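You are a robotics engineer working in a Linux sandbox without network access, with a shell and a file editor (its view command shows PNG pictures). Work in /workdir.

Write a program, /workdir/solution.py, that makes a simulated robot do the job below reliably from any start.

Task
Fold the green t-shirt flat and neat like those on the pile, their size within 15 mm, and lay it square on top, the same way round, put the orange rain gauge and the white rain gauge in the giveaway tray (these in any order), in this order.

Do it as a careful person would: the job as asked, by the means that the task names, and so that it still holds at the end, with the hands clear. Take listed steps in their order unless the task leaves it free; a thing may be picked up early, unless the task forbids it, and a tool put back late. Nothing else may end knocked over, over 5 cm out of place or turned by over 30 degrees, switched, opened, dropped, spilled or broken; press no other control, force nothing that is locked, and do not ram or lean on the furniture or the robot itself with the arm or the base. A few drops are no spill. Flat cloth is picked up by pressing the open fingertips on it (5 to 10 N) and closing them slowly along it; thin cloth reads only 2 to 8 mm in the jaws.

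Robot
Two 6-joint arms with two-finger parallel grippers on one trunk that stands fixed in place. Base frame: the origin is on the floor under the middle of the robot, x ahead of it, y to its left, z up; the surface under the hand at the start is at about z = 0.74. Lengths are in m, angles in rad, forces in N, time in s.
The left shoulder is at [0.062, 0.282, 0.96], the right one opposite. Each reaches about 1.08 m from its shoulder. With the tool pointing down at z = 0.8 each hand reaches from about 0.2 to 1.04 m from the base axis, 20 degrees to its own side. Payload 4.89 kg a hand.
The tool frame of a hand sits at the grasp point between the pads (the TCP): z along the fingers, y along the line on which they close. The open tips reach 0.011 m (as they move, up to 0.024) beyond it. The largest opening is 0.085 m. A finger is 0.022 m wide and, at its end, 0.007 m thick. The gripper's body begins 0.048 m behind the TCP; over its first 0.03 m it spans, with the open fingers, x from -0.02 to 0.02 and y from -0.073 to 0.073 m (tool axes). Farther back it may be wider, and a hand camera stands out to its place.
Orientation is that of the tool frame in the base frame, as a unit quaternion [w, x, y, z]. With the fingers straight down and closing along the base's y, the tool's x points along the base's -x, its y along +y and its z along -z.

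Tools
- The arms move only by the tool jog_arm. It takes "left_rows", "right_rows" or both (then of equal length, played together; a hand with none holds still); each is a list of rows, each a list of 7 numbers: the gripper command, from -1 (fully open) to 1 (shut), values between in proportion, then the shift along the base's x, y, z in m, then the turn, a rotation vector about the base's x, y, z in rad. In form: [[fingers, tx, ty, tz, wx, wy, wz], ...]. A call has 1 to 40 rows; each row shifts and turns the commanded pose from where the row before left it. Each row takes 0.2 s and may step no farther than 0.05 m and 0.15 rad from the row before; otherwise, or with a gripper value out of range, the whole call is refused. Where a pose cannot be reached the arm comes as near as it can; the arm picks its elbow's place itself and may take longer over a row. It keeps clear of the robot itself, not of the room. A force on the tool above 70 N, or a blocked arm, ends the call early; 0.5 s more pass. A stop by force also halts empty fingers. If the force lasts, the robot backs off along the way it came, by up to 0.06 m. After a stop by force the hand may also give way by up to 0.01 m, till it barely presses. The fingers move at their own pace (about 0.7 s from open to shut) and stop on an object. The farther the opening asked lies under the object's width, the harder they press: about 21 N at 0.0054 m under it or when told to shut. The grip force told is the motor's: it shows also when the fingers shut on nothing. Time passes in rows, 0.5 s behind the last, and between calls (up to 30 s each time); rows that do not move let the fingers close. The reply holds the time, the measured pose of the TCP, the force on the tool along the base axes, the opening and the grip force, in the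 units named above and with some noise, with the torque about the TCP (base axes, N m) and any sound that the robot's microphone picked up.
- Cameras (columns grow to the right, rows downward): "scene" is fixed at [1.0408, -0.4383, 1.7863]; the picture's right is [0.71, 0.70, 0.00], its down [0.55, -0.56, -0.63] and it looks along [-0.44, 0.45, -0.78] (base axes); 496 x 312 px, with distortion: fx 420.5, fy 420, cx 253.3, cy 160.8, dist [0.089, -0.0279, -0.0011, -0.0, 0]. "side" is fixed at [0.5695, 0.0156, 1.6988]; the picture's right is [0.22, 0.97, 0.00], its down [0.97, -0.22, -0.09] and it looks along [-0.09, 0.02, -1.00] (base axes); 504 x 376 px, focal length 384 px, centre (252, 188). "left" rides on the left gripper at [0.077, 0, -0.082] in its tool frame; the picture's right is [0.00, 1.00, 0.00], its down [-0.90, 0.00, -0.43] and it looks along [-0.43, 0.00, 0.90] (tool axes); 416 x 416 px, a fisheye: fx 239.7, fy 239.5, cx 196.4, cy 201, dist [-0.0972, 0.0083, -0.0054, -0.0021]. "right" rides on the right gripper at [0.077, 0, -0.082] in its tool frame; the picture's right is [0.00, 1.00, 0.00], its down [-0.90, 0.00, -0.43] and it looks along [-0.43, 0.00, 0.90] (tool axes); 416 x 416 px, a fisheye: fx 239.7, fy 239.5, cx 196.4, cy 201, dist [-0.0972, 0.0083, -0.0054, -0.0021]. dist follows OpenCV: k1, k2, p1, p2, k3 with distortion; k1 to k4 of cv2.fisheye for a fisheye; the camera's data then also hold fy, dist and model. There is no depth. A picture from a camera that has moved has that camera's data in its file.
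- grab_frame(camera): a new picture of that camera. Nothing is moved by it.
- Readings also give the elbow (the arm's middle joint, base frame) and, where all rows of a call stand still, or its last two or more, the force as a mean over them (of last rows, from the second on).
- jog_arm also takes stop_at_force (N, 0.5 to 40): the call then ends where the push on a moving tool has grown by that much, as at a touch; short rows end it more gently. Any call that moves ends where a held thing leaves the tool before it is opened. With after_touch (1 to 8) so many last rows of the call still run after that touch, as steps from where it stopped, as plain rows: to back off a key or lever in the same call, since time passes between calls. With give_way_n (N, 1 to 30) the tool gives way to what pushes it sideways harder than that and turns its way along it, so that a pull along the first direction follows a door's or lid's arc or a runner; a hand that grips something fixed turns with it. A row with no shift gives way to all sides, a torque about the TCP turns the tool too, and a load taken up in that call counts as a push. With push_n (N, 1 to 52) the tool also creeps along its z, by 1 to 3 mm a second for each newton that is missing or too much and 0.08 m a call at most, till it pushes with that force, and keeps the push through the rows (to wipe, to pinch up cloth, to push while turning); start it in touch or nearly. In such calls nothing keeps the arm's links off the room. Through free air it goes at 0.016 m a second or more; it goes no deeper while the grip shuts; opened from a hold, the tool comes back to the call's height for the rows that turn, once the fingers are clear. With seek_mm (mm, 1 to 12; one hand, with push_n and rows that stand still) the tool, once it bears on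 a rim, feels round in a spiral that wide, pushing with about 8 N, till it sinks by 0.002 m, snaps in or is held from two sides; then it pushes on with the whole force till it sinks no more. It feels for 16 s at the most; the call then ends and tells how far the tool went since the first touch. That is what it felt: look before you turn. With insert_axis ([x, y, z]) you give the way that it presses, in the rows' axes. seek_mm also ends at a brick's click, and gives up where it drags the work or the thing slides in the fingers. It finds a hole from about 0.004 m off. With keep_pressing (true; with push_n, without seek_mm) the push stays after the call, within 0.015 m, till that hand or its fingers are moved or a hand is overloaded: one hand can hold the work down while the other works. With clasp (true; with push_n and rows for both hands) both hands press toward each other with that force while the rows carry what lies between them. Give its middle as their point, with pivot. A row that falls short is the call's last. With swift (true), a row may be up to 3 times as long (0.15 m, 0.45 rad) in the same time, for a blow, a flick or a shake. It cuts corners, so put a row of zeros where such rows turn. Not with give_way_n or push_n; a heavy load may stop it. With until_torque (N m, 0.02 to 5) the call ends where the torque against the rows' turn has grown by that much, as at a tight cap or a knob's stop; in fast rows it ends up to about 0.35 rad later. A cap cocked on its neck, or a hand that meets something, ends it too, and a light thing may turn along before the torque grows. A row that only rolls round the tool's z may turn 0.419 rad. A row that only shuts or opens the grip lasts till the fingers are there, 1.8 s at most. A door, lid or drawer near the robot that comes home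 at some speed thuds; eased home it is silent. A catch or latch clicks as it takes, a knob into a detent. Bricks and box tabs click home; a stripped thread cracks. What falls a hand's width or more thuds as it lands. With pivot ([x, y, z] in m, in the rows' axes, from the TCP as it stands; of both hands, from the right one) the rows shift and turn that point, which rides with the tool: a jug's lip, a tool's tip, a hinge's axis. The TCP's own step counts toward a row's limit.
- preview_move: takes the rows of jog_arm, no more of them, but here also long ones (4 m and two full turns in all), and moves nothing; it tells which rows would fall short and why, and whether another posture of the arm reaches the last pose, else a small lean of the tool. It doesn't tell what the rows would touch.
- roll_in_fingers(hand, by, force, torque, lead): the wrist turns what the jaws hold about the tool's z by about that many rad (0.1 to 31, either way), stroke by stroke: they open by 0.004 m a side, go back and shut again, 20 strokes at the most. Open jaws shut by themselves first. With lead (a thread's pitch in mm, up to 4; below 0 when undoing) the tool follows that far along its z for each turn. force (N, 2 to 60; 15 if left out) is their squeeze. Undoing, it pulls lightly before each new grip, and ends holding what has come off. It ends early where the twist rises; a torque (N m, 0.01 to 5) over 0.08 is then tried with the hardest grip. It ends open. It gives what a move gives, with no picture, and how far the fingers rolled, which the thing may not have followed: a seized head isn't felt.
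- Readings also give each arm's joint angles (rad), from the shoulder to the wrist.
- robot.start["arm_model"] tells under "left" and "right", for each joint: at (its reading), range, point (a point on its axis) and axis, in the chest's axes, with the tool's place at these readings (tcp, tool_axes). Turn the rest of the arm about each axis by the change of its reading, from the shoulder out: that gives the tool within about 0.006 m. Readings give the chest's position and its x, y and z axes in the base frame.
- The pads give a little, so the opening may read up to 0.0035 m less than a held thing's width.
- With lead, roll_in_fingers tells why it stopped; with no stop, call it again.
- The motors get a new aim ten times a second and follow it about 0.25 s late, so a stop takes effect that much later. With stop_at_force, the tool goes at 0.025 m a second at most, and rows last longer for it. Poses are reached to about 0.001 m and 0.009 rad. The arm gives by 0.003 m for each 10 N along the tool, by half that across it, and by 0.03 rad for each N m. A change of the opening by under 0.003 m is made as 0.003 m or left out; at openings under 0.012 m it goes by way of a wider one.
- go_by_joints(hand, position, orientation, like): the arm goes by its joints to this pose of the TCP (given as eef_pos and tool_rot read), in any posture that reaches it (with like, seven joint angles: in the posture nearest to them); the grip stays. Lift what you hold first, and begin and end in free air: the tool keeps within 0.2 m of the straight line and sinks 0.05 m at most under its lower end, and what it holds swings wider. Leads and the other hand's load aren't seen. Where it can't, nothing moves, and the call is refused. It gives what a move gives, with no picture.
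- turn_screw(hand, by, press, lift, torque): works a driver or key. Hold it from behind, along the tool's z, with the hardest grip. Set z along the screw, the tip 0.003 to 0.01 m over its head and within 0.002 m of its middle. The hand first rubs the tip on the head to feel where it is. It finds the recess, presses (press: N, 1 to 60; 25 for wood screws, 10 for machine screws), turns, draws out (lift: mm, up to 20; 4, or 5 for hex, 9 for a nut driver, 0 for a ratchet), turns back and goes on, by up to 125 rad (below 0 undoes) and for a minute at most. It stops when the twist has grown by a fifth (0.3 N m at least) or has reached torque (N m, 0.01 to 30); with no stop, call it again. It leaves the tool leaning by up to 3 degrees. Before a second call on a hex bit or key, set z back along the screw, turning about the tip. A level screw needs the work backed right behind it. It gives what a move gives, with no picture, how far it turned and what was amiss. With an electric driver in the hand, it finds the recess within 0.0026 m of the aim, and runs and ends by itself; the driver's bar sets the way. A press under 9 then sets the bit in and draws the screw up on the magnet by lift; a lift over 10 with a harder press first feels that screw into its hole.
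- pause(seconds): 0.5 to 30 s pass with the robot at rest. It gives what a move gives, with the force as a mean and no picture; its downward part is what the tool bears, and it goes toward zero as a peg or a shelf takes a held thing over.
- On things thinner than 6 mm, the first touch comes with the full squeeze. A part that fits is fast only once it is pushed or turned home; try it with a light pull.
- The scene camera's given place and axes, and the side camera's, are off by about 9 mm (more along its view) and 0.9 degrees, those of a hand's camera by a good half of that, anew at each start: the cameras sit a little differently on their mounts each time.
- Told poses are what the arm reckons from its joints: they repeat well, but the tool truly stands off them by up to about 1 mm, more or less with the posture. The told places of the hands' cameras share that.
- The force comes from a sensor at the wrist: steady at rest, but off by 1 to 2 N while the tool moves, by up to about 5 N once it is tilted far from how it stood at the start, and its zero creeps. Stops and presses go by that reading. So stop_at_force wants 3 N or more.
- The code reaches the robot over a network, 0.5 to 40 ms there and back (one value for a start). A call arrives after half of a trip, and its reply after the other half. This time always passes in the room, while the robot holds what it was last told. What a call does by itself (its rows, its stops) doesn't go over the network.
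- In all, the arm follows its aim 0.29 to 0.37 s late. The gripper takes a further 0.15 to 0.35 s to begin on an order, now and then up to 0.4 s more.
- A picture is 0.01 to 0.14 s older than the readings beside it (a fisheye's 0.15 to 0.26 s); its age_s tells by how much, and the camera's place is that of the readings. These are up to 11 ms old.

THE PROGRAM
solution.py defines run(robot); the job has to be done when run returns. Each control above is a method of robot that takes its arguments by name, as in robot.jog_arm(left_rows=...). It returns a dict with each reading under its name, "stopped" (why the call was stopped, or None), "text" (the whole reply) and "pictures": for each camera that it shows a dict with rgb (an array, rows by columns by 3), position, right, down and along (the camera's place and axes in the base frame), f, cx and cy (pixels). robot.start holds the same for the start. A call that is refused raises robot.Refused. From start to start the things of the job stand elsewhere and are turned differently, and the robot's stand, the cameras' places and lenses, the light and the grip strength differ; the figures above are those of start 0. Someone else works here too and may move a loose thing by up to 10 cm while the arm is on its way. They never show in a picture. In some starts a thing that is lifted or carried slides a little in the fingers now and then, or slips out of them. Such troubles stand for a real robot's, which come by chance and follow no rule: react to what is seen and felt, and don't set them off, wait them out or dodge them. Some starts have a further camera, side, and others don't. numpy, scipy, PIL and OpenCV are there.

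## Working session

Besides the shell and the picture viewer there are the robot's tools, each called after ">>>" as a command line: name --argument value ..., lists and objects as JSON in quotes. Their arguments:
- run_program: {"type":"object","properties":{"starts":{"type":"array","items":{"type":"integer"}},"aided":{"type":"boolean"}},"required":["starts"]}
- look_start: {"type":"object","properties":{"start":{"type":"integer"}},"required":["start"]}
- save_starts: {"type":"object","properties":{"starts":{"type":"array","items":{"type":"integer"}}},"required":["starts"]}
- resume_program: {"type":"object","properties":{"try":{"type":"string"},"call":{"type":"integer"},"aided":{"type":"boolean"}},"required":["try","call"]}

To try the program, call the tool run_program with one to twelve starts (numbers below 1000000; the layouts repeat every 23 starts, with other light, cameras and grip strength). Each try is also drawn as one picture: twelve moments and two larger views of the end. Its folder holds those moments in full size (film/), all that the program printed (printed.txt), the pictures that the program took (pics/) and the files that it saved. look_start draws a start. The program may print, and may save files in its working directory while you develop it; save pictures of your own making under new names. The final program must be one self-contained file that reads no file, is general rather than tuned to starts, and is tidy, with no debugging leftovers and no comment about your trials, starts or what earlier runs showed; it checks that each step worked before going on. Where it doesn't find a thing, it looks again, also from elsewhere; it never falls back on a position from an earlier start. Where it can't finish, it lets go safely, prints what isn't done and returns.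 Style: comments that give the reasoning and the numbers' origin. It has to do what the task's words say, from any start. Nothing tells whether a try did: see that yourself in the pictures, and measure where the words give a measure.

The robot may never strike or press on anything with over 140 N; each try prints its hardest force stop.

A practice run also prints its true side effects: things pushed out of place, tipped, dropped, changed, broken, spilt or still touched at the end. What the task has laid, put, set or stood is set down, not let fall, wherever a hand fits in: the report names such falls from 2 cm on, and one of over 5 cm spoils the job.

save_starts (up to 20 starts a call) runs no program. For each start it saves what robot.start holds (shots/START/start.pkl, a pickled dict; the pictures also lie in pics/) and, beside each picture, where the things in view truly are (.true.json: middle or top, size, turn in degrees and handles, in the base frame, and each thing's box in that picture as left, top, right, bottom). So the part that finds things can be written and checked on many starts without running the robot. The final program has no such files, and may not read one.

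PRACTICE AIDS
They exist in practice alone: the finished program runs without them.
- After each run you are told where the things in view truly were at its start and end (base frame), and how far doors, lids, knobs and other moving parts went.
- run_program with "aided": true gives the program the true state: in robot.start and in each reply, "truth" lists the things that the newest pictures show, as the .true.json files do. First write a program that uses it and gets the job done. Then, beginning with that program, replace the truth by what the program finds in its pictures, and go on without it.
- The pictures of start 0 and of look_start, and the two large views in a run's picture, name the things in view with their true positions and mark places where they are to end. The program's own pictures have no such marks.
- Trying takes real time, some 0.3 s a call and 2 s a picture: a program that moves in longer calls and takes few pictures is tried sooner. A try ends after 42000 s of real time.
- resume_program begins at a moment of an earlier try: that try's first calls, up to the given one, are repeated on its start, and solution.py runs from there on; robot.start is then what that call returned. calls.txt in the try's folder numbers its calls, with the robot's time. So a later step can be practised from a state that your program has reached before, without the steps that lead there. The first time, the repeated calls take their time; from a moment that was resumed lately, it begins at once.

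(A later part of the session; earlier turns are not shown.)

```bash
cd /workdir; cat src/f_shirt.py src/g_run.py
```

```text
# ---------------------------------------------------------------------------------------------------------
# The shirt

FOLD = -0.234  # the fold across the middle comes out 5 mm below the pinches, at half the shirt's length


def laying_steps(hold, half, pile, pile_way):
    """The carry to the pile and the Z that is laid on it. Hung from its left fold line, the halved shirt is drawn
    across the pile to the right, which lays down the right sleeve and side; going back lays the body over them,
    and the left sleeve and side trail beneath the hands. Moves are taut, so the hands' path sets both edges."""
    fold, way, length = half
    # A little stretch keeps the held line from sagging.
    span = hold.line + 0.008 * direction(hold.line)
    own, left = span / way, 1j * pile_way
    middle = pile + pile_way * (((hold.middle - fold) / way).real - length / 2 + 0.003)

    def over(across, height, slope, tilt=0.0, lean=0.0):
        # A pinch that is a little farther out on the cloth has to be farther along the cloth's slope too.
        line = pile_way * complex(own.real, own.imag * np.cos(slope))
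        # While the cloth hangs free its folded end is held lower (tilt), or that edge would curl up.
        return hold.at(middle + across * left - tilt * height * pile_way, line * np.cos(tilt) * turned(tilt),
                       PILE_TOP + height, abs(span) * np.sin(tilt) - own.imag * np.sin(slope), -lean * left)
    lifted = hold.middle - 0.2j * way, span, PILE_TOP + 0.39
    beside = middle + 0.2 * left - 0.05 * pile_way, own * pile_way, lifted[2]
    carry = [hold.at(hold.middle - 0.03j * way, span, TABLE + 0.08), hold.at(*lifted, 0.03),
             *hold.swung(lifted, beside, 0.04), over(0.197, 0.32, 1.57, 0.17)]
    there = [over(0.077, 0.26, 1.7, 0.17), over(-0.003, 0.2, 1.9, 0.085), over(-0.06, 0.17, 2), over(-0.168, 0.185, 2)]
    back = [over(-0.1, 0.14, 1.57), over(-0.045, 0.085, 0.9, lean=0.3), over(0.037, 0.047, 0.3, lean=0.55),
            over(0.081, 0.022, 0, lean=0.55)]
    return carry, there, back


class Shirt:
    def __init__(self, arms, table, pile):
        self.arms, self.table, self.pile = arms, table, pile
        # The middle of the work: within both arms' reach, between the pile and the things set aside.
        self.spot = complex(min(table.near + 0.25, 0.84), np.clip(0, pile.middle.imag + 0.47, table.left - 0.48))
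        self.grid = Grid(complex(table.near - 0.08, self.spot.imag - 0.6), complex(table.near + 0.68, self.spot.imag + 0.48),
                         0.0015)
        self.seen = None

    # Looking

    def shape(self, cam):
        view = colours(cam, self.grid.points, TABLE + 0.004)
        found = blobs(cloth_mask(view) & ~self.pile.hides(cam, self.grid.points), 0.01 / self.grid.step ** 2)
        if not found:
            raise Setback("the shirt is not to be seen")
        return Shape(self.grid, view, found[0])

    def look(self, point=None):
        """The shirt in the right hand's picture; if it is not well inside that, it is looked at from over it."""
        places = self.table.lookouts("right", self.spot if point is None else point)
        for _ in range(len(places)):
            point = places.pop(0)
            cam = self.arms.view("right", point, 1.13, left=self.table.rest("left"))
            try:
                self.seen = self.shape(cam)
            except Setback:
                continue
            if abs(self.seen.middle + 0.02 - point) < 0.07:
                return self.seen
            places.insert(0, self.seen.middle + 0.02)
        raise Setback("the shirt is not to be seen")

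    # Holding

    def pinch(self, poses, opening=0.045):
        """Press the tips on the cloth (the arm's give makes that about 8 N) and close them along it."""
        if poses is None:
            raise Setback("there is no way to reach the cloth there")
        for deeper in (0, 0.002):
            def above(dz):
                return {h: shifted(p, dz=dz - deeper) for h, p in poses.items()}
            self.arms.travel(above(0.08), above(0.018), {**above(0), "time": 0.4}, {h + "_grip": 0 for h in poses},
                             **{h + "_grip": opening for h in poses})
            if all(self.arms.width(h) > PLY for h in poses):
                self.arms.holding.update(poses)
                return poses
            self.release(poses)
        raise Setback("the fingers found no cloth")

    def tip_pinch(self, hand, tip, inward, surface=TABLE, turn=0.0):
        return plan_pinch({hand: (tip + 0.017 * inward, 1j * inward)}, surface, turn,
                          standing=self.arms.pose(HANDS[hand == "left"]))

    def release(self, hands=HANDS, opening=0.038):
        """Open, and draw the fingers back along themselves, which leaves the pinched fold where it lies."""
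        self.arms.holding.difference_update(hands)
        drawn = {h: advanced(self.arms.pose(h), -0.035) for h in hands}
        back, up = ({h: leaned(h, cx(p), p[2] + dz, p[3], cx(p[4:])) for h, p in drawn.items()} for dz in (0, 0.05))
        self.arms.move({h + "_grip": opening for h in hands}, {**back, "speed": 0.175}, {**up, "speed": 0.4}, swift=True)

    def put_down(self, depth=0.56):
        """After a setback the free hands stand aside, and cloth that is still held, hanging that deep, is trailed
        down on the table. Its lowest point, which is a free corner, then lies to the left."""
        arms = self.arms
        holders = [h for h in HANDS if h in arms.holding and arms.width(h) > PLY][-1:]
        arms.holding.clear()
        free = [h for h in HANDS if h not in holders]
        arms.play({h + "_grip": 0.05 for h in free})
        for hand in free + holders:
            p = arms.pose(hand)
            arms.play({hand: shifted(p, 0.03 * direction(self.spot - cx(p)), 0.07)})
        # One arm may be in the other's way, so the first has a second turn.
        for hand in free[1:] + free:
            arms.play({hand: self.table.rest(hand)}, speed=0.5, swift=True)
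        for hand in holders:
            end = complex(self.spot.real - 0.04, max(self.spot.imag - 0.15, self.pile.middle.imag + 0.2))
            start = complex(end.real, min(end.imag + 0.3, self.table.left - 0.25))
            arms.play(*[{hand: nearly_over(hand, start, z)} for z in (1.3, TABLE + depth)], STILL,
                      {hand: leaned(hand, end, TABLE + 0.04)}, speed=0.3, swift=True)
            self.release([hand])

    def hang(self, hold, middle, line, z, way, tilt=0.0, first=0.1):
        """Lift the cloth to hang there, or as little farther that way as the arms need to reach; returns where."""
        middle = hold.nearest(way, middle, line, z, tilt)
        raised = (hold.middle + 0.2 * (middle - hold.middle), hold.line * turned(0.1 * turn_between(hold.line, line)),
                  TABLE + first)
        self.arms.move(hold.at(*raised), *hold.swung(raised, (middle, line, z), tilt), {"time": 0.2}, speed=0.3, swift=True)
        return middle

    def drag_down(self, hold, start, goal, line, depth, tilt=0.0, turn=0.0, lean=0.0):
        """Lower hanging cloth at 45 degrees or flatter, so that it lies down taut behind the hands. Fingers that
        lean back lay the pinched fold down flat."""
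        way, last = direction(goal - start), line * turned(turn)
        goal = hold.nearest(-way, goal, last, TABLE + 0.012, lean=-lean * way)
        self.arms.move(hold.at(start, line, TABLE + min(depth, abs(goal - start) + abs(last - line) / 2 - 0.02), tilt),
                       hold.at(goal - 0.07 * way, last, TABLE + 0.052, lean=-lean * way),
                       {**hold.at(goal, last, TABLE + 0.012, lean=-lean * way), "speed": 0.12})

    # Spreading

    def free_tip(self, shirt, attempt):
        """The tip to hang the shirt from. The sleeve to the left of the print is best: the shirt then lands face up."""
        mark = shirt.lettering()
        sleeves = shirt.sleeve_tip([1 if shirt.shows_print else -1]), shirt.sleeve_tip()
        outer = shirt.line[shirt.line.imag > shirt.middle.imag] - shirt.middle
        tips = ([shirt.tip(1j * mark[1])] if mark else []) + [sleeve[1:] for sleeve in sleeves if sleeve[0] < 0.007]
        tips += [shirt.tip(direction(outer[np.argmax(np.abs(outer))])), shirt.tip(1), shirt.tip(-1j), shirt.tip(-1)]
        tips = [tip for tip in tips if tip[0].real > self.table.near + 0.01 and any(self.tip_pinch(h, *tip) for h in HANDS)]
        if not tips:
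            raise Setback("no part of the shirt is within reach")
        return tips[attempt % len(tips)]

    def lay_by_diagonal(self, tip, inward):
        """Hung from one corner, the shirt's lowest point is the opposite one. Laid down by these two, it shows a third.
        The left hand keeps its corner. Returns the shirt as it then lies."""
        arms, spot = self.arms, self.spot
        if self.tip_pinch("right", tip, inward) is None:
            arms.travel({"right": self.table.rest("right")})
            self.pinch(self.tip_pinch("left", tip, inward))
            self.put_down()
            tip, inward = self.look().tip(-1j)
        self.pinch(self.tip_pinch("right", tip, inward))

        def right(y, z):
            return {"right": nearly_over("right", spot - 0.02 + 1j * y, z)}
        # The diagonal is 0.55 long: the shirt hangs clear, and is then trailed down with its tail toward the left hand.
        arms.move({"right": arms.raised("right", 0.08)}, {**right(0.1, 1.36), "speed": 0.4}, {"time": 0.6},
                  right(0, 1.25), right(-0.26, 1.165),
                  {**right(-0.4, 0.98), "left": leaned("left", spot + 0.03 + 0.08j, TABLE, beyond=0.36)},
                  STILL, speed=0.3, swift=True)
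        tip, inward = self.shape(arms.picture("left")).tip(1j)
        if tip.imag < spot.imag - 0.14:
            raise Setback("the shirt hung short, so it was not held by a corner")
        self.pinch(self.tip_pinch("left", tip, inward))
        hold = Hold({h: pose(cx(arms.pose(h)), TABLE) for h in HANDS})
        start = self.hang(hold, spot - 0.15 - 0.05j, 0.42j, 1.117, -1)
        arms.move(STILL, hold.at(start, 0.42j, 1.057), {**hold.at(start + 0.33, 0.42j, TABLE + 0.027), "speed": 0.25})
        self.release(["right"])
        # The left hand leans out of the view.
        p = arms.pose("left")
        arms.move({"left": leaned("left", cx(p), p[2], 0, -0.4j)}, swift=True)
        return self.shape(arms.view("right", spot - 0.05 - 0.1j, 1.17))

    def shake_out(self, tip, inward):
        """Held by a sleeve and the hem's corner on the same side, the shirt falls open. It is laid by one diagonal
        after another till that sleeve lies free beside the left hand with the print up."""
        arms, spot = self.arms, self.spot
        for _ in range(4):
            shirt = self.lay_by_diagonal(tip, inward)
            misfit, tip, inward = shirt.sleeve_tip()
            if misfit < 0.012 and shirt.shows_print and tip.imag > spot.imag - 0.05:
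                break
            if misfit > 0.008:
                tip, inward = shirt.tip(-1)
            self.release(["left"])
            arms.travel({"left": self.table.rest("left")})
        else:
            raise Setback("no free sleeve shows beside the hem")
        hem = arms.pose("left")
        sleeve = self.pinch(self.tip_pinch("right", tip, inward, turn=turn_between(cx(hem) - tip, 1j)))
        hold = Hold({"left": hem, **sleeve}, corners=True)
        span, z, tilt = 0.335, TABLE + 0.507, 0.04
        start = self.hang(hold, spot + 0.33 - 0.01j, 0.28j, z, -1, tilt)
        if arms.touches(hold.at(start, 1j * span, z, tilt)):
            span = abs(cx(arms.pose("left") - arms.pose("right"))) - 0.025
        # The line from the sleeve's tip to the hem's corner slants by 0.28 against the side seam.
        goal = complex(max(start.real - 0.55, self.table.near - 0.01), spot.imag + 0.04)
        self.drag_down(hold, start, goal, 1j * span, 0.497, tilt, -0.28)
        self.release()

    def hem_pinch(self, shirt):
        """Poses at both corners of an open shirt's straight hem, or None. Which hand takes which corner decides
        the face that comes up. The open shirt covers 0.17 square metres, a doubled one under 0.125."""
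        misfit, origin, way = shirt.match(HEM_PIECE)
        left, right = (shirt.tip(way * (1j * side - 1), origin + way * mirrored(HEM_CORNER, side))[0]
                       + way * (0.022 - 0.02j * side) for side in ((1, -1) if shirt.shows_print else (-1, 1)))
        if misfit > 0.0105 or shirt.area < 0.125 or min(left.real, right.real) < self.table.near + 0.01:
            return None
        return plan_pinch({"left": (left, way), "right": (right, way)}, turn=turn_between(left - right, 1j))

    def lay_by_hem(self, poses):
        """Hung from its hem the shirt sheds every fold. It is drawn toward the robot, on a far table till the hem
        hangs over the edge."""
        hold = Hold(self.pinch(poses), corners=True)
        line = 1j * min(abs(hold.line) + 0.005, 0.32)
        start = self.hang(hold, self.spot + 0.32, line, TABLE + 0.5, -1)
        self.drag_down(hold, start, start - min(0.52, start.real - self.table.near + 0.09), line, 0.455)
        self.release()

    # Folding

    def middle_pinch(self, shirt):
        """Poses for the fold across the middle; None unless the shirt lies face up at its full width there.
        Each pinch is measured from the lettering and, where that shows, from the armpit on its side."""
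        mark = shirt.lettering()
        if mark is None:
            return None
        middle, way = mark
        targets = {}
        for hand in HANDS:
            out = SIDE[hand] * 1j * way
            armpit = shirt.notch(middle + HALF_CHEST * out)
            off = 0 if armpit is None else ((armpit - middle) / way).real
            point = middle + way * (FOLD - LETTERING + off / 2)
            half = shirt.reach(point, out)
            if abs(off) > 0.02 or abs(half - HALF_CHEST + 0.004) > 0.022 or shirt.reach(point, -way) < 0.1:
                return None
            targets[hand] = point + out * (half - 0.02), way
        # On a far table the pinches move inward to stay on the table and within reach.
        for inset in (0, 0.015, 0.03):
            moved = {h: (point - SIDE[h] * 1j * way * inset, way) for h, (point, _) in targets.items()}
            poses = plan_pinch(moved, turn=turn_between(1j * way, 1))
            if poses and min(point.real for point, _ in moved.values()) > self.table.near + 0.012:
                return poses
        return None

    def fold_half(self, poses):
        """Pinched at both ends of a line and lifted, cloth hangs folded along it, and the fold is straight
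        because it is taut. Drawn toward the hem's side, the lower half ends underneath; a slide of 0.12 beyond
        the hanging length pulls it flat."""
        hold = Hold(self.pinch(poses, 0.04))
        span, near = abs(hold.line), self.table.near
        # On a far table the fold lies farther left, for the left arm's reach and to leave room for the pile;
        # on a near one the right hand has to stay clear of the left shoulder.
        x = np.clip(near + 0.24, 0.51, 0.82)
        fold = complex(x, min(self.spot.imag + 0.12 + 1.5 * max(near - 0.43, 0), 0.31 * x, self.table.left - 0.26))
        start = self.hang(hold, fold - 0.35j, span, TABLE + 0.28, 1j, first=0.2)
        self.drag_down(hold, start, fold, span, 0.23, lean=0.5)
        self.release(opening=0.03)

    def halved(self, shirt):
        """Middle of the fold, way to the collar and length of a shirt that is well folded in half, else None."""
        mark = shirt.lettering()
        if mark is None:
            return None
        fold, out, bow = shirt.edge(mark[0], -mark[1], 0.11)
        # The collar's points make the length, or the hem where it shows beyond the sloping shoulders.
        length = max(shirt.reach(fold + 1j * out * across, -out) for across in (-0.1, -0.058, 0.058, 0.1))
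        if abs(fold - mark[0]) > 0.06 or bow > 0.01 or abs(np.angle(-out / mark[1])) > 0.07:
            return None
        return (fold, -out, length) if abs(length - PILE_SIZE.real) < 0.013 else None

    def halve(self):
        """Look, do the step that fits what is seen, and look again, till the shirt lies folded in half."""
        since_shake, stuck, before = [], 0, None
        for _ in range(14):
            shirt = self.look(None if before else self.seen.middle + 0.02)
            if self.halved(shirt):
                return
            # A step that has left the shirt as it was is not tried in the same way again.
            same = before is not None and abs(shirt.middle - before.middle) < 0.01 and abs(shirt.area - before.area) < 0.002
            stuck, before = (stuck + 1) * same, shirt
            try:
                middle = since_shake.count("half") < 2 and self.middle_pinch(shirt)
                hem = not middle and since_shake.count("hem") < 2 and self.hem_pinch(shirt)
                if middle:
                    since_shake.append("half")
                    self.fold_half(middle)
                elif hem:
                    since_shake.append("hem")
                    self.lay_by_hem(hem)
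                else:
                    since_shake.clear()
                    self.shake_out(*self.free_tip(shirt, stuck))
            except Setback as setback:
                print("Once more:", setback)
                self.put_down()
        raise Setback("the shirt would not fold in half")

    def side_pinch(self, half):
        """Poses on the left fold line of the halved shirt, near the fold and on the shoulder."""
        fold, way, length = half
        # That line is half the pile's width from the middle, less 2 mm by which the fold spreads when it is patted.
        points = [fold + way * complex(along, PILE_SIZE.imag / 2 - 0.002) for along in (0.014, length - 0.045)]
        poses = plan_pinch({h: (point, 1j * way) for h, point in zip(HANDS, points)}, TABLE + 2 * PLY,
                           np.angle(1 / way), -0.35j)
        if poses is None:
            raise Setback("the halved shirt is out of reach")
        return poses

    def can_lay(self, poses, half, middle, way, clearance):
        steps = sum(laying_steps(Hold(poses), half, middle, way), [])
        return in_reach(*steps) and least_gap(steps, 2) > clearance

    def fetch_pile(self, poses, half):
        """Push the pile to where both hands reach all over it: not far, and best along a plain arc."""
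        pile, near, goals = self.pile, self.table.near, []
        start = pile.middle, pile.way
        for x, y, way in product(np.arange(max(near + 0.14, 0.46), near + 0.42, 0.02),
                                 np.arange(self.seen.line.imag.min() - 0.15, pile.middle.imag - 0.05, -0.02),
                                 turned(np.arange(-0.4, 0.15, 0.1))):
            chord, turn = complex(x, y) - pile.middle, np.angle(way / pile.way)
            drift = np.angle(chord / (1j * pile.way)) - turn / 2
            # The left hand has to get to the right of the pile's near end.
            stretch = abs(complex(x, y) - way * (0.11 + 0.2j) - cx(BASE["left"]))
            if stretch < 1.08 and abs(turn) < min(abs(chord) / 0.35 + 0.05, 0.8):
                strain = 3 * max(stretch - 1.02, 0) + 2 * max(x - 0.83, 0)
                goals.append((abs(chord) * (1 + 0.5 * abs(drift)) + 0.1 * abs(turn) + strain, complex(x, y), way))
        for _, *goal in sorted(goals, key=lambda goal: goal[0]):
            # The pile may end a good centimetre short of its goal.
            if (all(self.can_lay(poses, half, goal[0] - short, goal[1], CLEARANCE) for short in (0.02j, 0))
                    and can_push(start, goal) and can_push(goal, pile.home or start)):
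                pile.push_to(goal)
                return
        raise Setback("there is no place at which both hands reach the pile")

    def lay_on_pile(self):
        self.pile.locate()
        for _ in range(4):
            half = self.halved(self.seen)
            if half is None:
                raise Setback("the halved shirt was disturbed")
            poses = self.side_pinch(half)
            if self.can_lay(poses, half, self.pile.middle, self.pile.way, CLEARANCE - 0.005):
                break
            self.fetch_pile(poses, half)
            self.look(self.seen.middle + 0.02)
        else:
            raise Setback("the pile does not come within reach")
        # Only a wide pinch gathers the lower half as well as the upper one, so that both hang equally taut.
        carry, there, back = laying_steps(Hold(self.pinch(poses, 0.056)), half, self.pile.middle, self.pile.way)
        self.arms.move(*carry, STILL, speed=0.3, swift=True)
        self.arms.move(*there, speed=0.2)
        self.arms.move(*back[:-1], {**back[-1], "speed": 0.09}, speed=0.15)
        self.release(opening=0.03)
        self.arms.travel({"left": self.table.rest("left")})

    def pat_down(self):
        """The folds at the sides and the sleeves stand up as loose rolls till open fingertips have pressed them."""
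        arms, pile = self.arms, self.pile
        for spot in pile.middle + pile.way * np.array([0.03 - 0.088j, -0.06 - 0.088j, -0.06 + 0.088j, 0.04 + 0.06j, 0.03]):
            def over(height):
                return {"right": leaned("right", spot, PILE_TOP + height, np.angle(1j * pile.way), beyond=OPEN_TIPS)}
            arms.travel(over(0.09), over(0.045), right_grip=0.06)
            arms.play(over(0.005), stop_at_force=18)
            arms.move(over(0.09))

    def flaw(self):
        """What is amiss with the shirt on the pile, or None; the pile is from now on known by the shirt's drop."""
        pile, z = self.pile, PILE_TOP + 0.02
        cam, grid = pile.picture(), around(pile.middle, 0.24, 0.001)
        view = colours(cam, grid.points, z)
        drop = min(drops(grid, view), key=lambda drop: abs(drop[0] - pile.middle), default=None)
        if drop is None:
            return "its print is covered"
        pile.mark = (drop[0] - pile.middle) / pile.way, drop[1] / pile.way, z
        stack = Shape(grid, view, blobs(cloth_mask(view), 1)[0])
        mark = stack.lettering()
        if mark is None:
            return "it is creased"
        if abs(np.angle(mark[1] / pile.way)) > 0.12 or abs(pile.mark[0] + 0.026) > 0.02:
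            return "it does not lie square"
        # From this near the pile looks a tenth smaller, so the outline is the new shirt's own. Its rounded edges
        # lie 0.01 lower than its print, and are traced half a millimetre inside.
        eye, height = cx(cam["position"]), cam["position"][2] - z
        outline = stack.line + (stack.line - eye) * 0.01 / height
        if not inside(outline, pile.middle, pile.way, PILE_SIZE + 0.03 + 0.03j).all():
            return "it sticks out"
        size = np.ptp(vec(outline / pile.way), axis=0) + grid.step
        print("The folded shirt measures {:.3f} by {:.3f} m.".format(*size))
        return "it is not of the pile's size" if np.abs(size - vec(PILE_SIZE)).max() > 0.015 else None

    def take_off_pile(self):
        """Whatever of the shirt is on the pile goes back on the table."""
        pile, overhang = self.pile, None
        with suppress(Setback):
            overhang = self.tip_pinch("right", *self.shape(pile.picture()).tip(1j))
        try:
            # Taken by its right side, the folded shirt lets its left sleeve hang free.
            self.pinch(overhang or self.tip_pinch("right", pile.middle - (0.02 + 0.07j) * pile.way, pile.way,
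                                                  PILE_TOP + 3 * PLY))
        except Setback as setback:
            print("Once more:", setback)
        self.put_down(0.56 if overhang else 0.38)
        pile.mark = PILE_MARK

    def fold_onto_pile(self):
        """Returns what is still amiss after the last attempt, or None."""
        for attempts_left in (2, 1, 0):
            self.halve()
            try:
                self.lay_on_pile()
                self.pat_down()
                flaw = self.flaw()
            except Setback as setback:
                flaw = str(setback)
                self.put_down()
            if flaw is None or not attempts_left and self.pile.mark is not PILE_MARK:
                return flaw
            print("Once more:", flaw)
            self.take_off_pile()
            self.pile.push_home()
        raise Setback("the shirt is not folded on the pile")
# ---------------------------------------------------------------------------------------------------------

def run(robot):
    arms, undone = Arms(robot), []

    def attempt(step):
        try:
            step()
            return True
        except (Setback, robot.Refused) as setback:
            undone.append(str(setback))
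            return False

    try:
        table = Table(arms)
        pile = Pile(arms, table)
        shirt = Shirt(arms, table, pile)
        heap = shirt.look(pile.middle + 0.35j)
        arms.travel({"right": table.rest("right")})
        giveaways = Giveaways(arms, table, heap.line)
    except (Setback, robot.Refused) as setback:
        print("Nothing is done:", setback)
        return

    def fold():
        flaw = shirt.fold_onto_pile()
        if flaw:
            undone.append("the shirt is on the pile, but " + flaw)

    folded = attempt(giveaways.set_aside) and attempt(fold)
    if arms.holding:
        attempt(shirt.put_down)
    attempt(pile.push_home)
    attempt(lambda: arms.travel({"right": table.rest("right")}))
    attempt(giveaways.restore_tray)
    if folded:
        attempt(giveaways.fill_tray)
    else:
        undone.append("the shirt is not on the pile, so the gauges were not put in the tray")
    attempt(lambda: arms.travel({h: table.rest(h) for h in HANDS}))
    print("Not done: " + "; ".join(undone) if undone else "The shirt is on the pile and both gauges are in the tray.")
```

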